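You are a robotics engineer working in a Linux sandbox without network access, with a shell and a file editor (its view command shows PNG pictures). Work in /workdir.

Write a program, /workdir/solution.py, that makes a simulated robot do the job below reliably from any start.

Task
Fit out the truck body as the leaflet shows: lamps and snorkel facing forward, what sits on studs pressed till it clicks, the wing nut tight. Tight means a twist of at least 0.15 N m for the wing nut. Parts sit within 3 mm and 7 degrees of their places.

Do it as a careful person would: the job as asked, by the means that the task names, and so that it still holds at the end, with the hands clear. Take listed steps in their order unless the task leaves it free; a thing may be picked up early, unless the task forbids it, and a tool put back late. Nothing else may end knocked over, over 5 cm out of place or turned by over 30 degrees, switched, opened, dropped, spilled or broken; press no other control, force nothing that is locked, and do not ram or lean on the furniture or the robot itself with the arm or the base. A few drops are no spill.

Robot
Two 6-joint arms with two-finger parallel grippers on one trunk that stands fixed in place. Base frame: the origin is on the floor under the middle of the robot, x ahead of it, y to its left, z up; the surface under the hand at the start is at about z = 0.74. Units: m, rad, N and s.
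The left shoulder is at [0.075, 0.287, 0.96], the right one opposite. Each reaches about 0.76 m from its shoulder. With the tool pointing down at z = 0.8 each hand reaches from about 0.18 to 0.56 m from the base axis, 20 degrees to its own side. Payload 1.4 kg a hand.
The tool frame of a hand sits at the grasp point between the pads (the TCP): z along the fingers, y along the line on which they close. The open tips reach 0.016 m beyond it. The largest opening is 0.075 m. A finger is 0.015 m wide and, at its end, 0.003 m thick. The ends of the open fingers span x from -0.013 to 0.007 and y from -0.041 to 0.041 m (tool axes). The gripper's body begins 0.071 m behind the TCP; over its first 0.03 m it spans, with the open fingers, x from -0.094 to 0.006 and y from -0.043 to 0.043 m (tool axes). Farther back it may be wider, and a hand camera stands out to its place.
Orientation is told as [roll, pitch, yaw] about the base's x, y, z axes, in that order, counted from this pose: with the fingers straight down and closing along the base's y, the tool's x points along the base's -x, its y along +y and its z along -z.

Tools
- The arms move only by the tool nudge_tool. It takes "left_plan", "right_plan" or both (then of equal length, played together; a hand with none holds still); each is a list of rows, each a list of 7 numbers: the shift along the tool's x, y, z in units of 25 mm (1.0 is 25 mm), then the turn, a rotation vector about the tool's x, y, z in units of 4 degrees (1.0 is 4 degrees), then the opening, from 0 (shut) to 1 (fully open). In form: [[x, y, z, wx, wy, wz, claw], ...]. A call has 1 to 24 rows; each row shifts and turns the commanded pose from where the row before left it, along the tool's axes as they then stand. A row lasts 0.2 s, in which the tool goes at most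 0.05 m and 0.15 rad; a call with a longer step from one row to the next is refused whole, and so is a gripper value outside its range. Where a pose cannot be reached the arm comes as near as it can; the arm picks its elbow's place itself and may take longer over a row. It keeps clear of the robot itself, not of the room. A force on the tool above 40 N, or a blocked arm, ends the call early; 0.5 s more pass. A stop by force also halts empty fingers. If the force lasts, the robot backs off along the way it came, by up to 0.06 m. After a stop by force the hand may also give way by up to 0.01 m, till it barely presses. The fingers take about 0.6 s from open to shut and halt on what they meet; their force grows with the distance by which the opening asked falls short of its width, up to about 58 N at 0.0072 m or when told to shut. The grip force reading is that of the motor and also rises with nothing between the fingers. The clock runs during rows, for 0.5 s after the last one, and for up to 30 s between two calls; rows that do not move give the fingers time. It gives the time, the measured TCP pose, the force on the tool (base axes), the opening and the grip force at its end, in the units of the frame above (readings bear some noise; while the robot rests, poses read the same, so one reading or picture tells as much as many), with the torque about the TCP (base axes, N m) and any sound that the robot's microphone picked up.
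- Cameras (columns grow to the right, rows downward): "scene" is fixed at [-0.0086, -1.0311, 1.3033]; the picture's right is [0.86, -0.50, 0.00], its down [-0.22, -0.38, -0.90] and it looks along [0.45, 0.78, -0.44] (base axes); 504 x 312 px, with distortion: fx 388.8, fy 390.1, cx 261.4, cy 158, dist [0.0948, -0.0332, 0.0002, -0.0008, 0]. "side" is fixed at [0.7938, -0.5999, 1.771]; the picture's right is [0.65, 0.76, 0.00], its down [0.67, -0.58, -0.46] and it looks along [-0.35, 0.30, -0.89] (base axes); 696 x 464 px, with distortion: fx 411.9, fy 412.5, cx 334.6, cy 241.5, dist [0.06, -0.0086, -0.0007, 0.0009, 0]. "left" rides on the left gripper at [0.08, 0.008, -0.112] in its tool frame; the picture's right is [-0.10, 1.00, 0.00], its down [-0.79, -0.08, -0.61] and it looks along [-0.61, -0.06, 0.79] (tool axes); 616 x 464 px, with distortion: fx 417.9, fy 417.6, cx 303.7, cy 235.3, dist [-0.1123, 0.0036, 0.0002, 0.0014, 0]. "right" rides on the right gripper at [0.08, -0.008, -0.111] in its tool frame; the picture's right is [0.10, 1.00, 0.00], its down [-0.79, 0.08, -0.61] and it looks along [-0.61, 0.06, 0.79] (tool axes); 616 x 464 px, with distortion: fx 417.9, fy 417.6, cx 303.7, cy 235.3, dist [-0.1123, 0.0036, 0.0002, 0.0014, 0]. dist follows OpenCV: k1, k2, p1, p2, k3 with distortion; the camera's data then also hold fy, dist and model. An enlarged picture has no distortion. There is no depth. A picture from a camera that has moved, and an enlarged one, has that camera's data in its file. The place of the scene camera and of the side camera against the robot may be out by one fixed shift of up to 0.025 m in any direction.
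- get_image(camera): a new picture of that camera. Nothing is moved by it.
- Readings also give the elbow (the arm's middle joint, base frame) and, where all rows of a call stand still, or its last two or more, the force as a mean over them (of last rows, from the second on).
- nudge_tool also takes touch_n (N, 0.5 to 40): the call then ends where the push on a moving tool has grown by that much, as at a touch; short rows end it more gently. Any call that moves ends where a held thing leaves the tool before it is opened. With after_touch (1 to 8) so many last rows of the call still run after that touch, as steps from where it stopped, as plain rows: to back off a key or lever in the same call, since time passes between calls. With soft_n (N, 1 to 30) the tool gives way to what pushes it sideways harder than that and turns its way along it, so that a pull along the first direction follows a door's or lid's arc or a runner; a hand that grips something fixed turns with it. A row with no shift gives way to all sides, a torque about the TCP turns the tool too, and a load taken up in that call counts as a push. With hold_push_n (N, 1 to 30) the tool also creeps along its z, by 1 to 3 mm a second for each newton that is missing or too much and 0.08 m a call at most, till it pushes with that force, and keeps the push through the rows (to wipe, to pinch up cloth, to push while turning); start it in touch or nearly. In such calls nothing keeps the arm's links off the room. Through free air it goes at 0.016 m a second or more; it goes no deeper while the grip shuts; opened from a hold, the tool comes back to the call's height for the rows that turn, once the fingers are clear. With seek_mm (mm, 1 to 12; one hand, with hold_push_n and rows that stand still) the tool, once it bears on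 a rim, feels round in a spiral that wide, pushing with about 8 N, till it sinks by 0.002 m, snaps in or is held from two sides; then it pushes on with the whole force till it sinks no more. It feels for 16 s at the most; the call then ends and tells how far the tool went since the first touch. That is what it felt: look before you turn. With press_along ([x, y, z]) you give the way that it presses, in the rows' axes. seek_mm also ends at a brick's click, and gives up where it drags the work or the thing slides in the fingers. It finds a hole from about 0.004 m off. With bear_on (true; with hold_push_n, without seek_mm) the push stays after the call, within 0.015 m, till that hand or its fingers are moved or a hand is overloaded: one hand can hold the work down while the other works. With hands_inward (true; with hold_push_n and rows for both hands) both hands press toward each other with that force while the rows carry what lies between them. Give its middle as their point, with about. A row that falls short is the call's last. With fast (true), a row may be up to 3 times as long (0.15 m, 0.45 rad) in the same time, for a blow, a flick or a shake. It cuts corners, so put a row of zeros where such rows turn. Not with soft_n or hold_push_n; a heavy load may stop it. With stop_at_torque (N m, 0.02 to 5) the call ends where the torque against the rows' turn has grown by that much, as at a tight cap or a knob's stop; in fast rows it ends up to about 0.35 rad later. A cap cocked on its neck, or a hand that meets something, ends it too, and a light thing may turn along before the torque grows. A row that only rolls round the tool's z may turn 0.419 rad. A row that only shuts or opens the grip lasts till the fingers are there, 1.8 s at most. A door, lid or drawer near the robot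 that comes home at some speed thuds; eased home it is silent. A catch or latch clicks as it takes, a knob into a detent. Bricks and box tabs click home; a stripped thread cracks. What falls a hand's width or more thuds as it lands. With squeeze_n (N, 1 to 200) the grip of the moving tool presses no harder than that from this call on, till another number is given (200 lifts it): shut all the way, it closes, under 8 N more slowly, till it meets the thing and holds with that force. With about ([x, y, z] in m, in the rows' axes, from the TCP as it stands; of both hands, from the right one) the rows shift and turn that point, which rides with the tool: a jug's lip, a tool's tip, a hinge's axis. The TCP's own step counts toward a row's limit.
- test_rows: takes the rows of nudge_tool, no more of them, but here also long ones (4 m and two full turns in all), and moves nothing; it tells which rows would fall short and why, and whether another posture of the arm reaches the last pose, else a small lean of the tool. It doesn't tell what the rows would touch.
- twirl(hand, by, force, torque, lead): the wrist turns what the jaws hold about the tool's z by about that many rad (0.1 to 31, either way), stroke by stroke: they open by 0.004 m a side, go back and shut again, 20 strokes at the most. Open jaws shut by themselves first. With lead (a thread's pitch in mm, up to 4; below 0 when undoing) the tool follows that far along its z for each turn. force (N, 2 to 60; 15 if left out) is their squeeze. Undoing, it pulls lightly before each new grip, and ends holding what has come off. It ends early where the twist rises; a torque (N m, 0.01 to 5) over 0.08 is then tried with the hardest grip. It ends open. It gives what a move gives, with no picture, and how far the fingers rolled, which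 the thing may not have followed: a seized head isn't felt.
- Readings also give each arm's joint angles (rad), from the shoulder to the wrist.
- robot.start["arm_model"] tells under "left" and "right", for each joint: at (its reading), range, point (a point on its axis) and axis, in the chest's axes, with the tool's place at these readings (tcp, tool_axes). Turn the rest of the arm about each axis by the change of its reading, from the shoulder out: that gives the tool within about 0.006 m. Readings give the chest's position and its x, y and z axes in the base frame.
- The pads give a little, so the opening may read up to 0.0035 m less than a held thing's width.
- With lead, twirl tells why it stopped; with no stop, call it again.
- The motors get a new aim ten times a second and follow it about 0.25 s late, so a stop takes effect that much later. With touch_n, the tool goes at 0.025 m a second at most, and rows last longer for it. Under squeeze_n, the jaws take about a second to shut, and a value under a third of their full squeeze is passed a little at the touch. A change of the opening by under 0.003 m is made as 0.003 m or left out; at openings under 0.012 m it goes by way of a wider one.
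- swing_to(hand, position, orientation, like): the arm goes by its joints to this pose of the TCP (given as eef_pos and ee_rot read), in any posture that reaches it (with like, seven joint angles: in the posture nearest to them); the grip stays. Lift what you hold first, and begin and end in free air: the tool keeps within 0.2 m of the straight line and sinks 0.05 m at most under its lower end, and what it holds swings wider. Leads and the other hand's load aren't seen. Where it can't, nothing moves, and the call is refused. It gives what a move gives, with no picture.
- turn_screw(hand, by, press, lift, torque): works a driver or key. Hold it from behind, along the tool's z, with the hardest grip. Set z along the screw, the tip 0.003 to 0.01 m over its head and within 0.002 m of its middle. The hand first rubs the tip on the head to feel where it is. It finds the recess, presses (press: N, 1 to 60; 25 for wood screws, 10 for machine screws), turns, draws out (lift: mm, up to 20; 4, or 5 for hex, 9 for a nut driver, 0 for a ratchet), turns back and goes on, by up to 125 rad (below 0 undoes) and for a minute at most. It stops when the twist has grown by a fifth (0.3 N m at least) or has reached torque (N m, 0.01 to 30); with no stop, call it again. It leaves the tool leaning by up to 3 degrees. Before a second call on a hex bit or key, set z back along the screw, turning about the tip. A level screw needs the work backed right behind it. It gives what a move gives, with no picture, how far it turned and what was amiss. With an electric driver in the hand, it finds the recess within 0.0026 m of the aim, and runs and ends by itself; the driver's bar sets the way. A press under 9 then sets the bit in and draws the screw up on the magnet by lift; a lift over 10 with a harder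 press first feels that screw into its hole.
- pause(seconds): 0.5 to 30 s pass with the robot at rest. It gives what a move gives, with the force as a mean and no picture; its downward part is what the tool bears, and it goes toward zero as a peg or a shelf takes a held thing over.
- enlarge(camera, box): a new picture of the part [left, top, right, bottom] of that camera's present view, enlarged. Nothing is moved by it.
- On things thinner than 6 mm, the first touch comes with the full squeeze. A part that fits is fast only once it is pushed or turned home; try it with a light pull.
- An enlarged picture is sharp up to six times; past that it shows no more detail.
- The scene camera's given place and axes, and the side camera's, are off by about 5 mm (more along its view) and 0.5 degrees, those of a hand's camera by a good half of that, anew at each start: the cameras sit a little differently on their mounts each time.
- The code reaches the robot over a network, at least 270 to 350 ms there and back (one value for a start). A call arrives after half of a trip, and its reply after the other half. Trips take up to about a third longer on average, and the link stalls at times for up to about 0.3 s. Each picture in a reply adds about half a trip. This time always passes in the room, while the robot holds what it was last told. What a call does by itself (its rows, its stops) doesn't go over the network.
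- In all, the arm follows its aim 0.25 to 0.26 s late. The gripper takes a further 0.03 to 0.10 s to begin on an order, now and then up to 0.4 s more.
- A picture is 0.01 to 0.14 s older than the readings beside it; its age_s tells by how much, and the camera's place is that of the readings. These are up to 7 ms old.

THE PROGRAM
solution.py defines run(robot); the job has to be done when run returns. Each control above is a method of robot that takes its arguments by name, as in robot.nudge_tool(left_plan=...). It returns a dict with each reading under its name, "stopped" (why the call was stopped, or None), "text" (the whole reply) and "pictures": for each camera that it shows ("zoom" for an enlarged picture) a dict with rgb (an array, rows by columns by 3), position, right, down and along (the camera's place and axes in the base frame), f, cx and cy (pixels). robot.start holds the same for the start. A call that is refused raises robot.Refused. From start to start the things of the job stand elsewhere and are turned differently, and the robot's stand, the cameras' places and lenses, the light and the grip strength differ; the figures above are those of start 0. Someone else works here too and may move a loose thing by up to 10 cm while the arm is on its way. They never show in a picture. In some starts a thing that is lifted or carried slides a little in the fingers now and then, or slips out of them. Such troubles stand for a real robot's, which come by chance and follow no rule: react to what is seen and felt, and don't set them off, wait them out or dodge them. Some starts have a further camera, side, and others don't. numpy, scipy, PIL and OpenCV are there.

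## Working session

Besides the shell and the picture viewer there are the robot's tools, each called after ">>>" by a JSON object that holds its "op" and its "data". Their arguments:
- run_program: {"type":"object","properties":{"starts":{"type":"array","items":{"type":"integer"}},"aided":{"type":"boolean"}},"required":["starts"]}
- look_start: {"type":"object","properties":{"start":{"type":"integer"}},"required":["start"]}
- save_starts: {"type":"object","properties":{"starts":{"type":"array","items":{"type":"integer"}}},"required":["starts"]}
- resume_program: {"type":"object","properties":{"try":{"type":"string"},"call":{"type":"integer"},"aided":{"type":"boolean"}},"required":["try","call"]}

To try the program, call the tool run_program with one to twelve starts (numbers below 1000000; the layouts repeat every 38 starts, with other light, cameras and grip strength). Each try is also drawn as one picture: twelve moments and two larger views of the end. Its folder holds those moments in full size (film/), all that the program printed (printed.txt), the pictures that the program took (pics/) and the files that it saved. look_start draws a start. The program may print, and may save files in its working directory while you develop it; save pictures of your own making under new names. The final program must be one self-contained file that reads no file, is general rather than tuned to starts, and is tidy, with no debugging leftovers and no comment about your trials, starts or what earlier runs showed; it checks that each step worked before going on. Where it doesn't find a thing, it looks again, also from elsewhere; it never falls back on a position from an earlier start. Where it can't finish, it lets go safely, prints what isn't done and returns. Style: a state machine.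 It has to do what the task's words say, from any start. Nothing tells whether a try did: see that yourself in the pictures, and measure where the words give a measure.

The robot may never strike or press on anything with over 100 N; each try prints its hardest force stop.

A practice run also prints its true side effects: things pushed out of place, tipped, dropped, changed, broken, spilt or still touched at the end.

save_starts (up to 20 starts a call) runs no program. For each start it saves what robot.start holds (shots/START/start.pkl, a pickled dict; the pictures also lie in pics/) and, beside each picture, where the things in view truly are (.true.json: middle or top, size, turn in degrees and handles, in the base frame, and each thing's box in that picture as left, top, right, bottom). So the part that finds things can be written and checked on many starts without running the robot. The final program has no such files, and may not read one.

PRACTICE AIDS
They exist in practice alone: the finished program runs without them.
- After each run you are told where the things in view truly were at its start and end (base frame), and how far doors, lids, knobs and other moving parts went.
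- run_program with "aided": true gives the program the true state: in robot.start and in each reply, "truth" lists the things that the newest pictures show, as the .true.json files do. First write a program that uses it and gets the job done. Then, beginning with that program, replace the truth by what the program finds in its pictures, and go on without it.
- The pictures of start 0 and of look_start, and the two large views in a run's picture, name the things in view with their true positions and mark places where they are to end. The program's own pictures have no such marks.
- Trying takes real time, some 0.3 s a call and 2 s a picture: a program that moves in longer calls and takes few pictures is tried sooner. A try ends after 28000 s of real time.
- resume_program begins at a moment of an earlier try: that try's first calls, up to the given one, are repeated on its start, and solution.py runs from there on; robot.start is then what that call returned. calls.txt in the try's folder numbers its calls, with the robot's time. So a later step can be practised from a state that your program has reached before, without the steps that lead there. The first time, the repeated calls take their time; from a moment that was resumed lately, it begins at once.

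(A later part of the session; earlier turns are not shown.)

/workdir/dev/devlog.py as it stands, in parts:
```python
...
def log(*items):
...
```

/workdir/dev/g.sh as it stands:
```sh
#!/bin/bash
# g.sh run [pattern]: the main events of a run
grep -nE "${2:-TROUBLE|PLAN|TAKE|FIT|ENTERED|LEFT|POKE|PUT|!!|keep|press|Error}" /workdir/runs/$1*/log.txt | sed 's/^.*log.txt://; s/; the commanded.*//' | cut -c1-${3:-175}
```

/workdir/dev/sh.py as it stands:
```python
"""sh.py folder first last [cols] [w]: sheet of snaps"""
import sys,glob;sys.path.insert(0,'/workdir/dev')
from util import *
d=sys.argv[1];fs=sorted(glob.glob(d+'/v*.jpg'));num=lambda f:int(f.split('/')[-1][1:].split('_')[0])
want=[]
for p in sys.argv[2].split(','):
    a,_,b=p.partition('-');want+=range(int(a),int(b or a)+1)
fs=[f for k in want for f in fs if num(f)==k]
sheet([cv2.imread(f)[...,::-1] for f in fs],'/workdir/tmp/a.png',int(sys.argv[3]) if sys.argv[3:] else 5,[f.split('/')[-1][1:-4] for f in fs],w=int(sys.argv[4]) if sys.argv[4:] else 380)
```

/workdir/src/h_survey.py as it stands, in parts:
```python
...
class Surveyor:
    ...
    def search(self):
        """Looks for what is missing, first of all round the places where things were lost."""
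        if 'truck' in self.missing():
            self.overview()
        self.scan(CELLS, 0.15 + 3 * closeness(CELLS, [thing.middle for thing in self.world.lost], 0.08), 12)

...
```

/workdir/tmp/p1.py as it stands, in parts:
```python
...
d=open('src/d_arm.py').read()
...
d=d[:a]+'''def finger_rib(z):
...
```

```bash
cd /workdir; sed -n 1335,1385p runs/054_start3/log.txt | cut -c1-190; sed -n 1810,1852p runs/054_start3/log.txt | grep -vE " see | grid |->" | cut -c1-260
```

```text
1675.4    grid right 0.83 791.54 2.06
1675.4    see right rack  0.77 572.32 2.90 [0.77 0.11 0.51 0.04 -0.18 -0.03]
1675.4    -> v269_1675_right.jpg
1678.0     trim 3.51 [-16 0 0 0 -58 -43] [-18 -2 -1 0 -58 -44]
1679.6     trim 1.37 [4 0 0 0 10 11] [4 -0 0 -1 12 9]
1681.3     trim 1.18 [0 0 0 0 -2 8] [0 -0 -22 7 0 3]
1682.9     trim 7.43 [7 5 6 3 25 24] [7 -1 16 3 22 23]
1684.5     trim 1.52 [6 0 0 0 14 -26] [7 2 -12 2 15 -27]
1684.5   settled 5 3.62
1686.3   shut 4.60 of 5.60 59.20 [-2.39 -1.97 -1.68 -0.13 -0.34 -1.97]
1688.5    grid right 0.83 961.93 1.53
1688.5    see right rack wide 0.76 422.99 2.38 [-1.22 -0.43 -0.79 0.01 -0.11 1.27]
1688.5    -> v270_1688_right.jpg
1688.5   in hand [2.84 0.22 2.61 -0.60 0.30 0.18] [0.58 0.23 0.46 0.26 0.24 0.28]
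1688.5 FIT rack right lean 30.31 q [0.55 -0.03 2.08 0.74 1.14 -1.00]
1700.2    grid right 0.05 33.10 257.38
1700.2    see right truck wide 0.08 79.90 1.72 [-0.63 4.26 0.08 0.06 0.05 0.25]
1700.2    see right rack  0.80 352.78 5.33 [0.05 0.85 -0.20 -0.05 -0.09 -0.20]
1700.2    -> v271_1700_right.jpg
1700.2    grid right 0.04 21.82 16.19
1700.2    see right rack  0.75 434.36 3.23 [0.45 0.22 0.17 -0.08 -0.04 -0.01]
1700.2    -> v272_1700_right.jpg
1700.2   hover 6.89 [-0.71 -0.69 39.38 -0.66 0.04 0.02] [2.97 2.98 1.40 0.42 0.42 3.01]
1705.2    grid right 0.06 35.56 163.82
1705.2    see right truck wide 0.81 167.25 12.66 [-1.83 8.66 0.66 1.39 0.04 -0.09]
1705.2    see right rack  0.76 442.30 5.51 [-0.47 -0.31 -0.55 -0.25 -0.04 -0.02]
1705.2    -> v273_1705_right.jpg
1705.2   hover 6.94 [1.53 -6.07 9.57 -1.20 -0.04 0.08] [2.33 0.55 1.35 0.35 0.41 0.36]
1708.7    grid right 0.11 71.45 165.83
1708.7    see right truck  0.87 278.23 1.94 [1.92 0.30 -0.87 -0.01 0.02 0.05]
1708.7    see right rack  0.76 426.56 3.24 [-0.39 -0.24 -0.37 -0.27 0.04 0.06]
1708.7    -> v274_1708_right.jpg
1708.7   hover 1.18 [-0.96 -0.43 9.53 -0.34 -0.13 -0.17] [1.62 0.44 1.25 0.29 0.38 0.26]
1712.0   landed [-1.04 -1.51 8.38 -0.65 -0.11 -0.16] F [-4.10 -1.10 4.60]
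1713.6    feel 3.98 -0.41 drag 1.05 urge 14.00 sunk -0.29
1715.3    feel -4.30 -1.02 drag 1.05 urge 15.34 sunk 0.63
1716.9    feel 3.50 -0.32 drag 1.02 urge 19.81 sunk 0.36
1718.7    feel -4.99 -1.15 drag 1.07 urge 20.47 sunk 1.55
1720.3    feel 2.22 -0.46 drag 0.97 urge 25.78 sunk 1.60
1721.9    feel -3.43 -0.94 drag 1.15 urge 26.54 sunk 2.80
1723.6    feel 3.86 -0.51 drag 1.21 urge 30.67 sunk 2.62
1725.2    feel -2.68 -0.76 drag 1.22 urge 32.04 sunk 3.79
1725.2 ENTERED rack 0
1730.5    grid right 0.20 112.01 43.63
1730.5    see right truck  0.84 335.59 2.89 [-0.53 0.01 0.29 0.06 0.66 0.11]
1730.5    see right rack wide 0.78 605.36 6.14 [0.10 1.99 2.85 0.84 -1.29 -0.20]
1730.5    -> v275_1730_right.jpg
1730.5 LEFT rack True False [1.08 3.02 7.12 -1.40 0.02 -1.76] TRUE [6.9, 2.2, 0.8] c [0.394, -0.114, 0.912] yaw -92.0 tilt 1 z [0.895, 0.929]
1730.5 TROUBLE check the rack does not sit in its place
1730.5 == keep 551 0  wall 2193 cpu 811 span [-0.15 -0.89 0.46 0.40]
1730.5 BERTH [0.39 -0.12] [0.39 -0.12] []
2229.6   hover 1.07 [0.50 -0.60 6.15 0.59 0.04 0.30] [0.36 0.18 0.43 0.42 0.24 0.22]
2232.7     trim 1.07 [0 -8 0 0 2 13] [-1 -0 -0 -0 -0 2]
2234.4     trim 1.08 [0 -8 0 0 0 12] [-2 0 -1 1 -1 2]
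2236.1     trim 1.18 [4 -7 0 0 7 12] [1 -2 -1 -0 6 5]
2237.8     trim 1.53 [0 -8 3 1 -7 -3] [-1 0 1 2 -13 -12]
2237.8   settled 4 0.99
2237.8   hover 1.44 [1.26 0.16 7.00 0.85 -0.39 0.53] [0.33 0.17 0.39 0.38 0.21 0.19]
2240.8     trim 1.44 [0 -6 0 0 7 9] [-1 -0 -6 0 5 9]
2242.5     trim 1.21 [0 -6 5 0 0 0] [0 -4 2 3 -0 -1]
2242.5   settled 2 0.31
2242.5   hover 0.40 [0.34 -0.68 9.74 0.54 -0.27 -0.02] [0.31 0.16 0.36 0.34 0.20 0.17]
2246.1   landed [-0.43 0.95 0.31 1.98 0.32 -0.07] F [-6.80 -2.90 2.30]
2248.2   press 24.00 F [-3.90 -1.30 24.20] clicks 0
2249.9   !! nudge_tool stopped in row 4 (right hand): the force on the tool passed its limit at 40 N (the readings are from after the stop); the commanded pose is now the measured one ['stopped in row 4 (right hand): the force on the tool passed its limit at 4
2249.9   press 28.84 F [-0.50 1.40 5.90] clicks 0
2252.9   seated? 0.83 1.45 1.58
2252.9 ENTERED board 0
```

```bash
cd /workdir; sed -n 1839p runs/054_start3/log.txt | cut -c300-900; sed -n 1850,1880p runs/054_start3/log.txt | grep -vE " see | grid |->" | cut -c1-200; rm -f tmp/a.png; python dev/sh.py runs/054_start3 271,273,274,275 2 600; grep -h "stopped in row" runs/054*/log.txt | cut -c1-130
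```

```text
op); the commanded pose is now the measured one']
2252.9 ENTERED board 0
2259.8 LEFT board True False [-0.05 -0.02 1.42 0.14 -0.13 -0.41] TRUE [5.7, 1.2, 0.3] c [0.439, -0.106, 0.906] yaw -90.0 tilt 0 z [0.902, 0.91]
2259.8 POKE board right lean 9.85
2277.7     trim 2.77 [0 0 0 -10 -4 3] [-1 -2 2 -13 -8 4]
2277.7   settled 1 0.69
2282.1   !! nudge_tool None ['heard: snap']
2282.1   press 24.00 F [-1.30 -1.10 22.90] clicks 1
2287.3 LEFT board True True [-0.08 0.41 1.03 -0.24 -0.17 -0.39] TRUE [6.2, 1.2, -0.5] c [0.439, -0.106, 0.905] yaw -90.0 tilt 0 z [0.901, 0.909]
2287.3 == keep 819 6  wall 2576 cpu 873 span [-0.15 -0.89 0.46 0.40]
2249.9   !! nudge_tool stopped in row 4 (right hand): the force on the tool passed its limit at 40 N (the readings are from after 
3385.0   !! nudge_tool stopped in row 1 (left hand): the force on the tool passed its limit at 40 N (the readings are from after t
2297.2   !! nudge_tool stopped in row 18 (left hand): the torque grew by the amount asked; the commanded pose is now the measured 
2593.3   !! nudge_tool stopped in row 6 (left hand): the held thing left the tool; the commanded pose is now the measured one ['st
```

View /workdir/tmp/a.png

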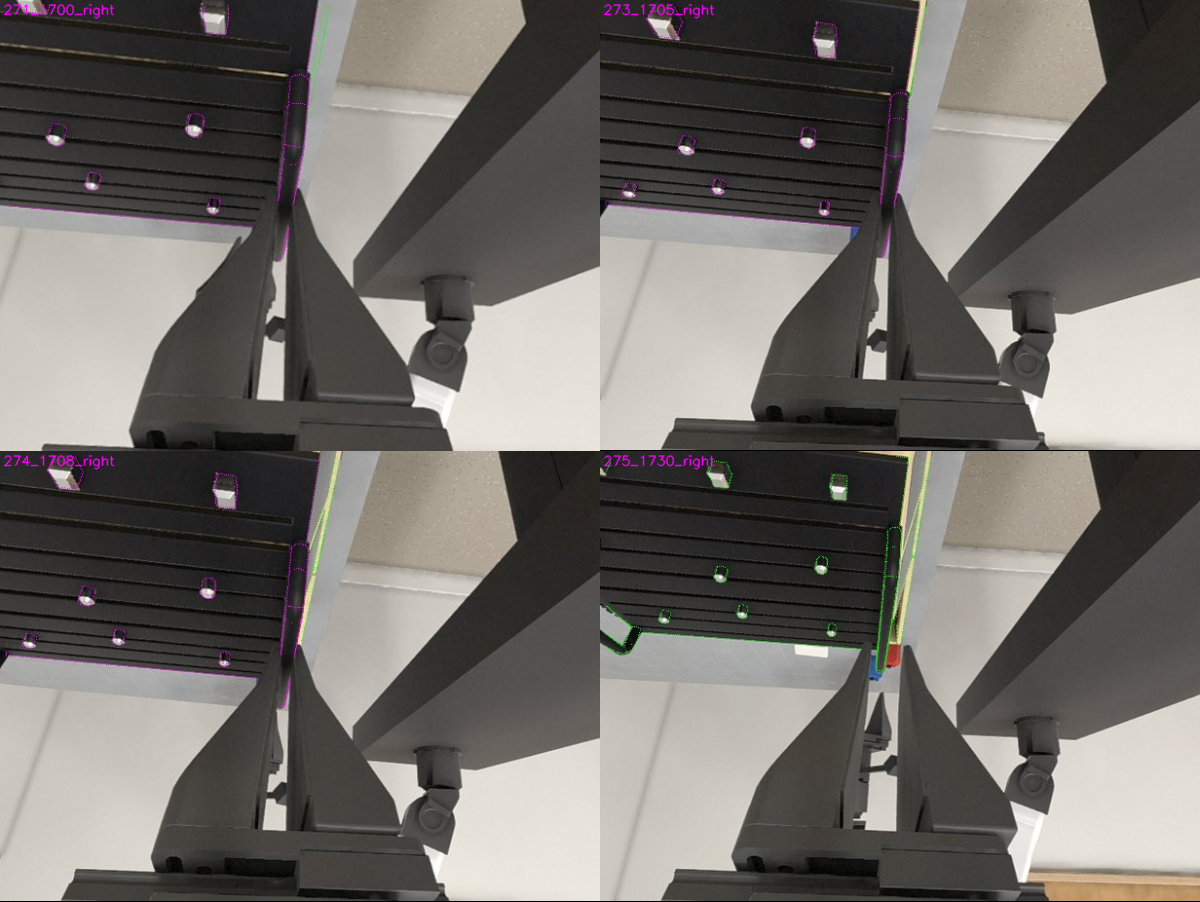

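```bash
cd /workdir; python - <<'EOF'
import re,glob
for f in sorted(glob.glob('runs/054*/log.txt')):
    out=[];cur=None
    for l in open(f):
        m=re.search(r' FIT (.*) (left|right) lean ([\d.]+)',l)
        if m: cur=[m[1],float(m[3]),None,0];continue
        if cur and ' hover ' in l:
            v=[float(x) for x in re.findall(r'\[(.*?)\]',l)[1].split()];cur[2]=v
        if cur and ('ENTERED' in l or 'TROUBLE' in l):
            s=cur[2] or [9]*6
            out.append(f"{cur[0][:5]} {cur[1]:.0f}° {max(s[:2]):.2f} {l.split()[-1] if 'ENTERED' in l else 'X'}");cur=None
    print(f[5:-8],' | '.join(out))
EOF
```

```text
054_start15 rack 22° 0.53 0 | rack 0° 0.24 0 | lamp 44° 0.38 0 | lamp 46° 0.33 0 | lamp 8° 0.41 0 | lamp 49° 0.43 0 | board 1° 0.25 0 | board 1° 0.23 0 | case 23° 0.27 0 | snork 7° 0.69 0 | winch 15° 0.71 X | winch 15° 9.00 X | winch 0° 0.90 0 | bull  8° 0.47 0 | bull  8° 0.53 X | bull  19° 0.32 0 | water 23° 0.70 0 | fuel  51° 0.68 2 | coole 7° 0.83 X | coole 7° 9.00 X | coole 8° 0.84 X | coole 7° 0.65 X | coole 0° 0.50 0 | extin 14° 0.59 0
054_start22 rack 15° 9.00 X | rack 15° 0.38 0 | rack 8° 0.32 0 | rack 7° 0.35 0 | rack 7° 0.34 0
054_start3 rack 30° 1.62 0 | rack 1° 0.41 0 | lamp 54° 1.05 0 | lamp 46° 0.41 0 | lamp 55° 0.43 0 | lamp 53° 0.98 0 | board 9° 0.31 0 | board 11° 0.42 0 | case 7° 0.41 0 | snork 22° 0.90 2 | winch 53° 0.33 0 | bull  51° 0.24 1 | water 1° 0.66 0 | fuel  7° 0.57 0 | coole 36° 0.60 0 | extin 1° 0.44 0 | tyre 31° 0.34 0 | nut 1° 0.60 0
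054_start30 rack 15° 0.31 0 | lamp 46° 0.41 0 | lamp 46° 0.33 0 | lamp 49° 0.35 0 | lamp 45° 0.37 0 | board 1° 0.26 0 | board 1° 0.31 0 | case 1° 0.37 0 | snork 15° 0.65 0 | winch 2° 0.94 0 | bull  15° 0.44 2 | water 6° 0.49 0 | fuel  7° 0.50 0 | coole 7° 0.68 0 | extin 7° 0.40 0 | tyre 38° 0.39 0 | nut 23° 0.83 0
054_start4 rack 9° 0.46 0 | lamp 46° 0.39 0 | lamp 44° 0.34 0 | lamp 48° 0.38 0 | board 8° 0.20 0 | board 0° 0.26 0
054_start8 rack 16° 0.50 0 | lamp 54° 2.28 0 | lamp 55° 0.94 0 | lamp 54° 0.97 0 | lamp 54° 1.00 0 | board 8° 0.29 0 | case 15° 0.45 0 | snork 23° 0.94 0 | winch 1° 0.91 0 | bull  51° 0.22 0 | water 1° 0.52 0 | fuel  1° 0.46 0 | coole 37° 0.61 0 | extin 1° 0.48 0 | tyre 1° 0.23 0 | nut 0° 0.57 0
```

```bash
cd /workdir; sed -n 2762,3000p runs/054_start3/log.txt | grep -vE " see | grid |trim|case|identify" | awk '/->/{printf "%s ", substr($3,1,4);next}{print}' | cut -c1-230
```

```text
v490 3216.8 LEFT tyre True False [-1.64 -0.37 1.11 0.01 0.69 -0.74] TRUE [7.1, 1.5, -0.3] c [0.43, 0.033, 0.821] yaw 64.0 tilt 0 z [0.804, 0.838]
3216.8 == keep 1290 16  wall 3144 cpu 964 span [-0.15 -0.89 0.46 0.40]
3216.8 BERTH [0.39 -0.13] [0.39 -0.13] []
3216.8 PLAN nut direct inf best inf further 0.00 take inf final 0.23 1
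3216.8 PLAN rescue nut 0.67 9.05
3216.8 TAKE nut left [-3.42 -0.01 14.22] [-0.03 1.00 0.04] lean 40.00 q [-0.36 1.17 0.99 0.24 1.70 0.12]
v491 v492 v493 3237.4   settled 1 0.65
v494 3249.2   settled 5 1.95
3251.0   shut 30.80 of 31.00 58.80 [1.66 0.48 1.12 0.37 -0.61 -0.13]
3253.4 PUT nut [0.29 0.34 0.75] lean 40.92
v495 3270.3   settled 0 0.76
3272.5   landed -0.94 [0.93 7.10 1.79 -0.14 -0.02 1.19]
v496 3277.9 == keep 1317 16  wall 3170 cpu 968 span [-0.15 -0.89 0.46 0.40]
3277.9 PLAN nut direct inf best 15.22 further 10.00 take 0.38 final 0.23 361
3277.9 TAKE nut left [4.76 -1.55 13] [0.31 0.95 0] lean 1.50 q [0.43 0.31 2.49 0.27 1.59 -1.06]
v497 v498 v499 3293.0   settled 0 0.99
v500 3305.8   settled 5 1.84
3307.8   shut 12.20 of 31.00 58.70 [-3.52 -4.84 -5.02 1.27 0.82 0.55]
3307.8 TROUBLE fetch the fingers missed the nut
3312.9 == keep 1334 16  wall 3187 cpu 972 span [-0.15 -0.89 0.46 0.40]
3312.9 BERTH [0.39 -0.13] [0.39 -0.13] []
3312.9 PLAN nut direct inf best 16.92 further 10.13 take 0.43 final 0.22 361
3312.9 TAKE nut left [4.76 -1.55 13] [0.31 0.95 0] lean 0.74 q [0.43 0.32 2.47 0.29 1.59 -1.07]
v501 v502 v503 3319.8 TROUBLE fetch the nut is not where it was
3319.8 scan right [0.99 0.39 1.22 1.34 1.56 0.27] 41.97 98.37 ['nut']
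v504 3329.9 scan left [-0.32 -0.39 1.98 1.35 1.63 -1.26] 15.92 62.70 ['nut']
v505 v506 3336.5 scan left [0.04 -0.65 2.23 1.22 1.70 -1.48] 9.26 49.17 ['nut']
v507 v508 3349.4 == keep 1348 16  wall 3231 cpu 997 span [-0.15 -0.89 0.46 0.40]
3349.4 BERTH [0.39 -0.13] [0.39 -0.13] []
3349.4 PLAN nut direct inf best 26.16 further 19.30 take 1.39 final 0.23 361
3349.4 TAKE nut left [4.76 1.55 13] [-0.31 0.95 0] lean 6.07 q [0.02 0.37 2.42 0.36 1.50 0.63]
v509 v510 v511 3378.8   settled 1 0.99
v512 3383.8   settled 1 0.83
3385.0   !! nudge_tool stopped in row 1 (left hand): the force on the tool passed its limit at 40 N (the readings are from after the stop); the commanded pose is now the measured one ['stopped in row 1 (left hand): the force on th
3385.0   shut 29.30 of 31.00 0.00 [-2.61 2.37 -4.46 -0.95 -0.06 0.99]
v513 v514 3387.2   in hand [0.55 -3.67 3.00 3.48 0.89 -4.97] [2.03 0.82 1.00 1.29 1.57 1.74]
3387.2 PUT nut [0.35 0.23 0.75] lean 7.31
v515 v516 v517 3403.1   settled 0 0.92
3405.3   landed -0.58 [1.05 -1.70 3.31 0.01 0.33 -1.25]
v518 3410.5 == keep 1375 16  wall 3261 cpu 1003 span [-0.15 -0.89 0.46 0.40]
3410.5 PLAN nut direct inf best 15.03 further 10.01 take 0.18 final 0.22 361
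3410.5 TAKE nut left [4.76 1.55 13] [-0.31 0.95 0] lean 0.25 q [-0.42 0.44 2.26 0.39 1.60 1.47]
v519 v520 v521 3433.5   settled 1 1.28
v522 3438.6   settled 1 0.40
3440.7   shut 12.20 of 31.00 59.00 [0.57 5.32 -5.24 -0.76 -0.51 -0.33]
3440.7 TROUBLE fetch the fingers missed the nut
3445.8 == keep 1390 16  wall 3280 cpu 1008 span [-0.15 -0.89 0.46 0.40]
3445.8 BERTH [0.39 -0.13] [0.39 -0.13] []
3445.8 PLAN nut direct inf best 16.79 further 10.04 take 0.26 final 0.22 361
3445.8 TAKE nut left [4.76 1.55 13] [-0.31 0.95 0] lean 0.54 q [-0.43 0.44 2.27 0.37 1.59 1.48]
v523 v524 v525 3453.5 TROUBLE fetch the nut is not where it was
3453.5 scan left [-0.16 -0.27 1.90 1.28 1.56 0.77] 42.11 100.53 ['nut']
v526 v527 3460.6 == keep 1398 16  wall 3310 cpu 1024 span [-0.15 -0.89 0.46 0.40]
3460.6 BERTH [0.39 -0.13] [0.39 -0.13] []
3460.6 PLAN nut direct 8.13 best 6.55 further 2.19 take 0.22 final 0.23 211
3460.6 TAKE nut left [4.76 -1.55 13] [0.31 0.95 0] lean 15.23 q [0.16 0.61 2.07 0.51 1.83 -1.19]
v528 v529 v530 3487.4   settled 0 0.95
v531 3493.3   settled 1 0.50
3495.1   shut 30.40 of 31.00 58.70 [0.49 0.15 -0.34 -0.28 -0.72 -0.03]
v532 3497.4   in hand [-0.33 -0.70 0.33 0.70 1.43 -0.75] [0.99 0.43 0.37 1.13 1.24 1.43]
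3497.4 PUT nut [0.31 0.31 0.74] lean 51.85
v533 v534 3515.3   settled 0 0.51
3517.5   landed -0.78 [-2.28 -6.81 -1.92 -1.50 0.35 -0.67]
v535 3522.8 == keep 1421 16  wall 3339 cpu 1030 span [-0.15 -0.89 0.46 0.40]
3522.8 PLAN nut direct 0.55 best 0.55 further 0.00 take 0.03 final 0.22 1
3522.8 TAKE nut left (0, 0, 13) [0 1 0] lean 0.45 q [-0.08 0.36 2.38 0.36 1.60 0.84]
v536 v537 v538 3534.3   settled 0 1.05
v539 3541.7   settled 2 0.85
3543.5   shut 30.80 of 31.60 58.90 [-0.65 0.06 -0.52 0.29 -0.11 0.76]
v540 3545.8   in hand [0.31 0.69 0.76 -0.38 0.74 -0.23] [0.63 0.28 0.94 1.23 1.21 1.24]
3545.8 FIT nut left lean 0.88 q [-0.54 0.73 1.29 1.06 1.58 -1.59]
```

```bash
cd /workdir; rm -f tmp/a.png; python dev/sh.py runs/054_start3 493,496,499,500,503,511,512,513,521,522,525,531 4 400; grep -n "def wing_nut" -A10 src/b_shapes.py; for s in 30 8; do dev/g.sh "054_start${s}/../054_start$s" "nut" 160 | grep -vE "see |ident|scan|   nut"; done
```

```text
182:def wing_nut():
183-    wing = [(5, 1.7), (15.2, 7.8), (15.9, 12.1), (15.6, 17.1), (13.4, 18.7), (9.1, 17.7), (5, 10.9)]
184-    thick = 1.8
185-    return [(lathe([(6.5, 0), (6.9, 0.3), (6.8, 10.4), (6.5, 10.6)]), 'brass', 'outline')] + \
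186-           [(prism([(side * u, v) for u, v in wing], 0, (-thick, thick)), 'brass', 'outline') for side in SIDES]
187-
188-
189-def leaflet():
190-    return [(prism([(0, 0), (2, 0), (151, 259), (149, 260)], 1, (-212, 212)), 'white', 'outline'),
191-            (prism([(6, 0), (180, 0), (130, 215)], 1, (-190, 190)), 'white', 'none')]
192-
459: 626.1 BERTH [0.53 -0.20] [0.40 -0.20] ['extinguisher', 'nut', 'lamp', 'lamp']
492: 694.0 PLAN nut direct inf best 4.54 further 2.61 take 0.06 final 0.27 211
493: 694.0 TAKE nut left (0, 0, 13) [0 1 0] lean 21.62 q [-0.73 0.61 1.95 0.43 1.22 -1.06]
522: 727.3 PUT nut [0.43 0.39 0.74] lean 41.53
2170:2756.2 PLAN nut direct 1.18 best 1.18 further 0.00 take 0.05 final 0.33 1
2171:2756.2 TAKE nut left (0, 0, 13) [0 1 0] lean 22.42 q [0.30 0.60 1.95 0.48 1.92 1.22]
2196:2787.7 FIT nut left lean 22.65 q [-0.74 0.88 1.05 0.85 1.52 -0.08]
2237:2828.9 ENTERED nut 0
2241:2834.2 LEFT nut True False [-0.23 -0.37 7.81 -0.45 0.52 -0.26] TRUE -
2243:2834.2 == keep 1284 16 nut wall 2344 cpu 484 span [-0.15 -0.84 0.46 0.45]
1652:2096.5 PLAN nut direct inf best 5.22 further 2.19 take 0.51 final 0.21 211
1653:2096.5 TAKE nut left (0, 0, 13) [0 1 0] lean 22.78 q [-0.03 0.19 2.66 0.11 1.87 0.92]
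1678:2132.3 PUT nut [0.32 0.49 0.74] lean 41.63
1690:2161.7 PLAN nut direct 0.55 best 0.55 further 0.00 take 0.04 final 0.21 1
1691:2161.7 TAKE nut left (0, 0, 13) [0 1 0] lean 0.46 q [0.49 0.58 2.01 0.61 1.54 1.06]
1711:2191.7 FIT nut left lean 0.42 q [-0.06 0.72 1.32 1.16 1.54 -1.66]
1751:2227.2 ENTERED nut 0
1755:2232.6 LEFT nut True False [-0.10 0.05 6.65 0.31 0.35 0.23] TRUE -
1757:2232.6 == keep 936 15 nut wall 2093 cpu 493 span [-0.15 -0.70 0.45 0.57]
```

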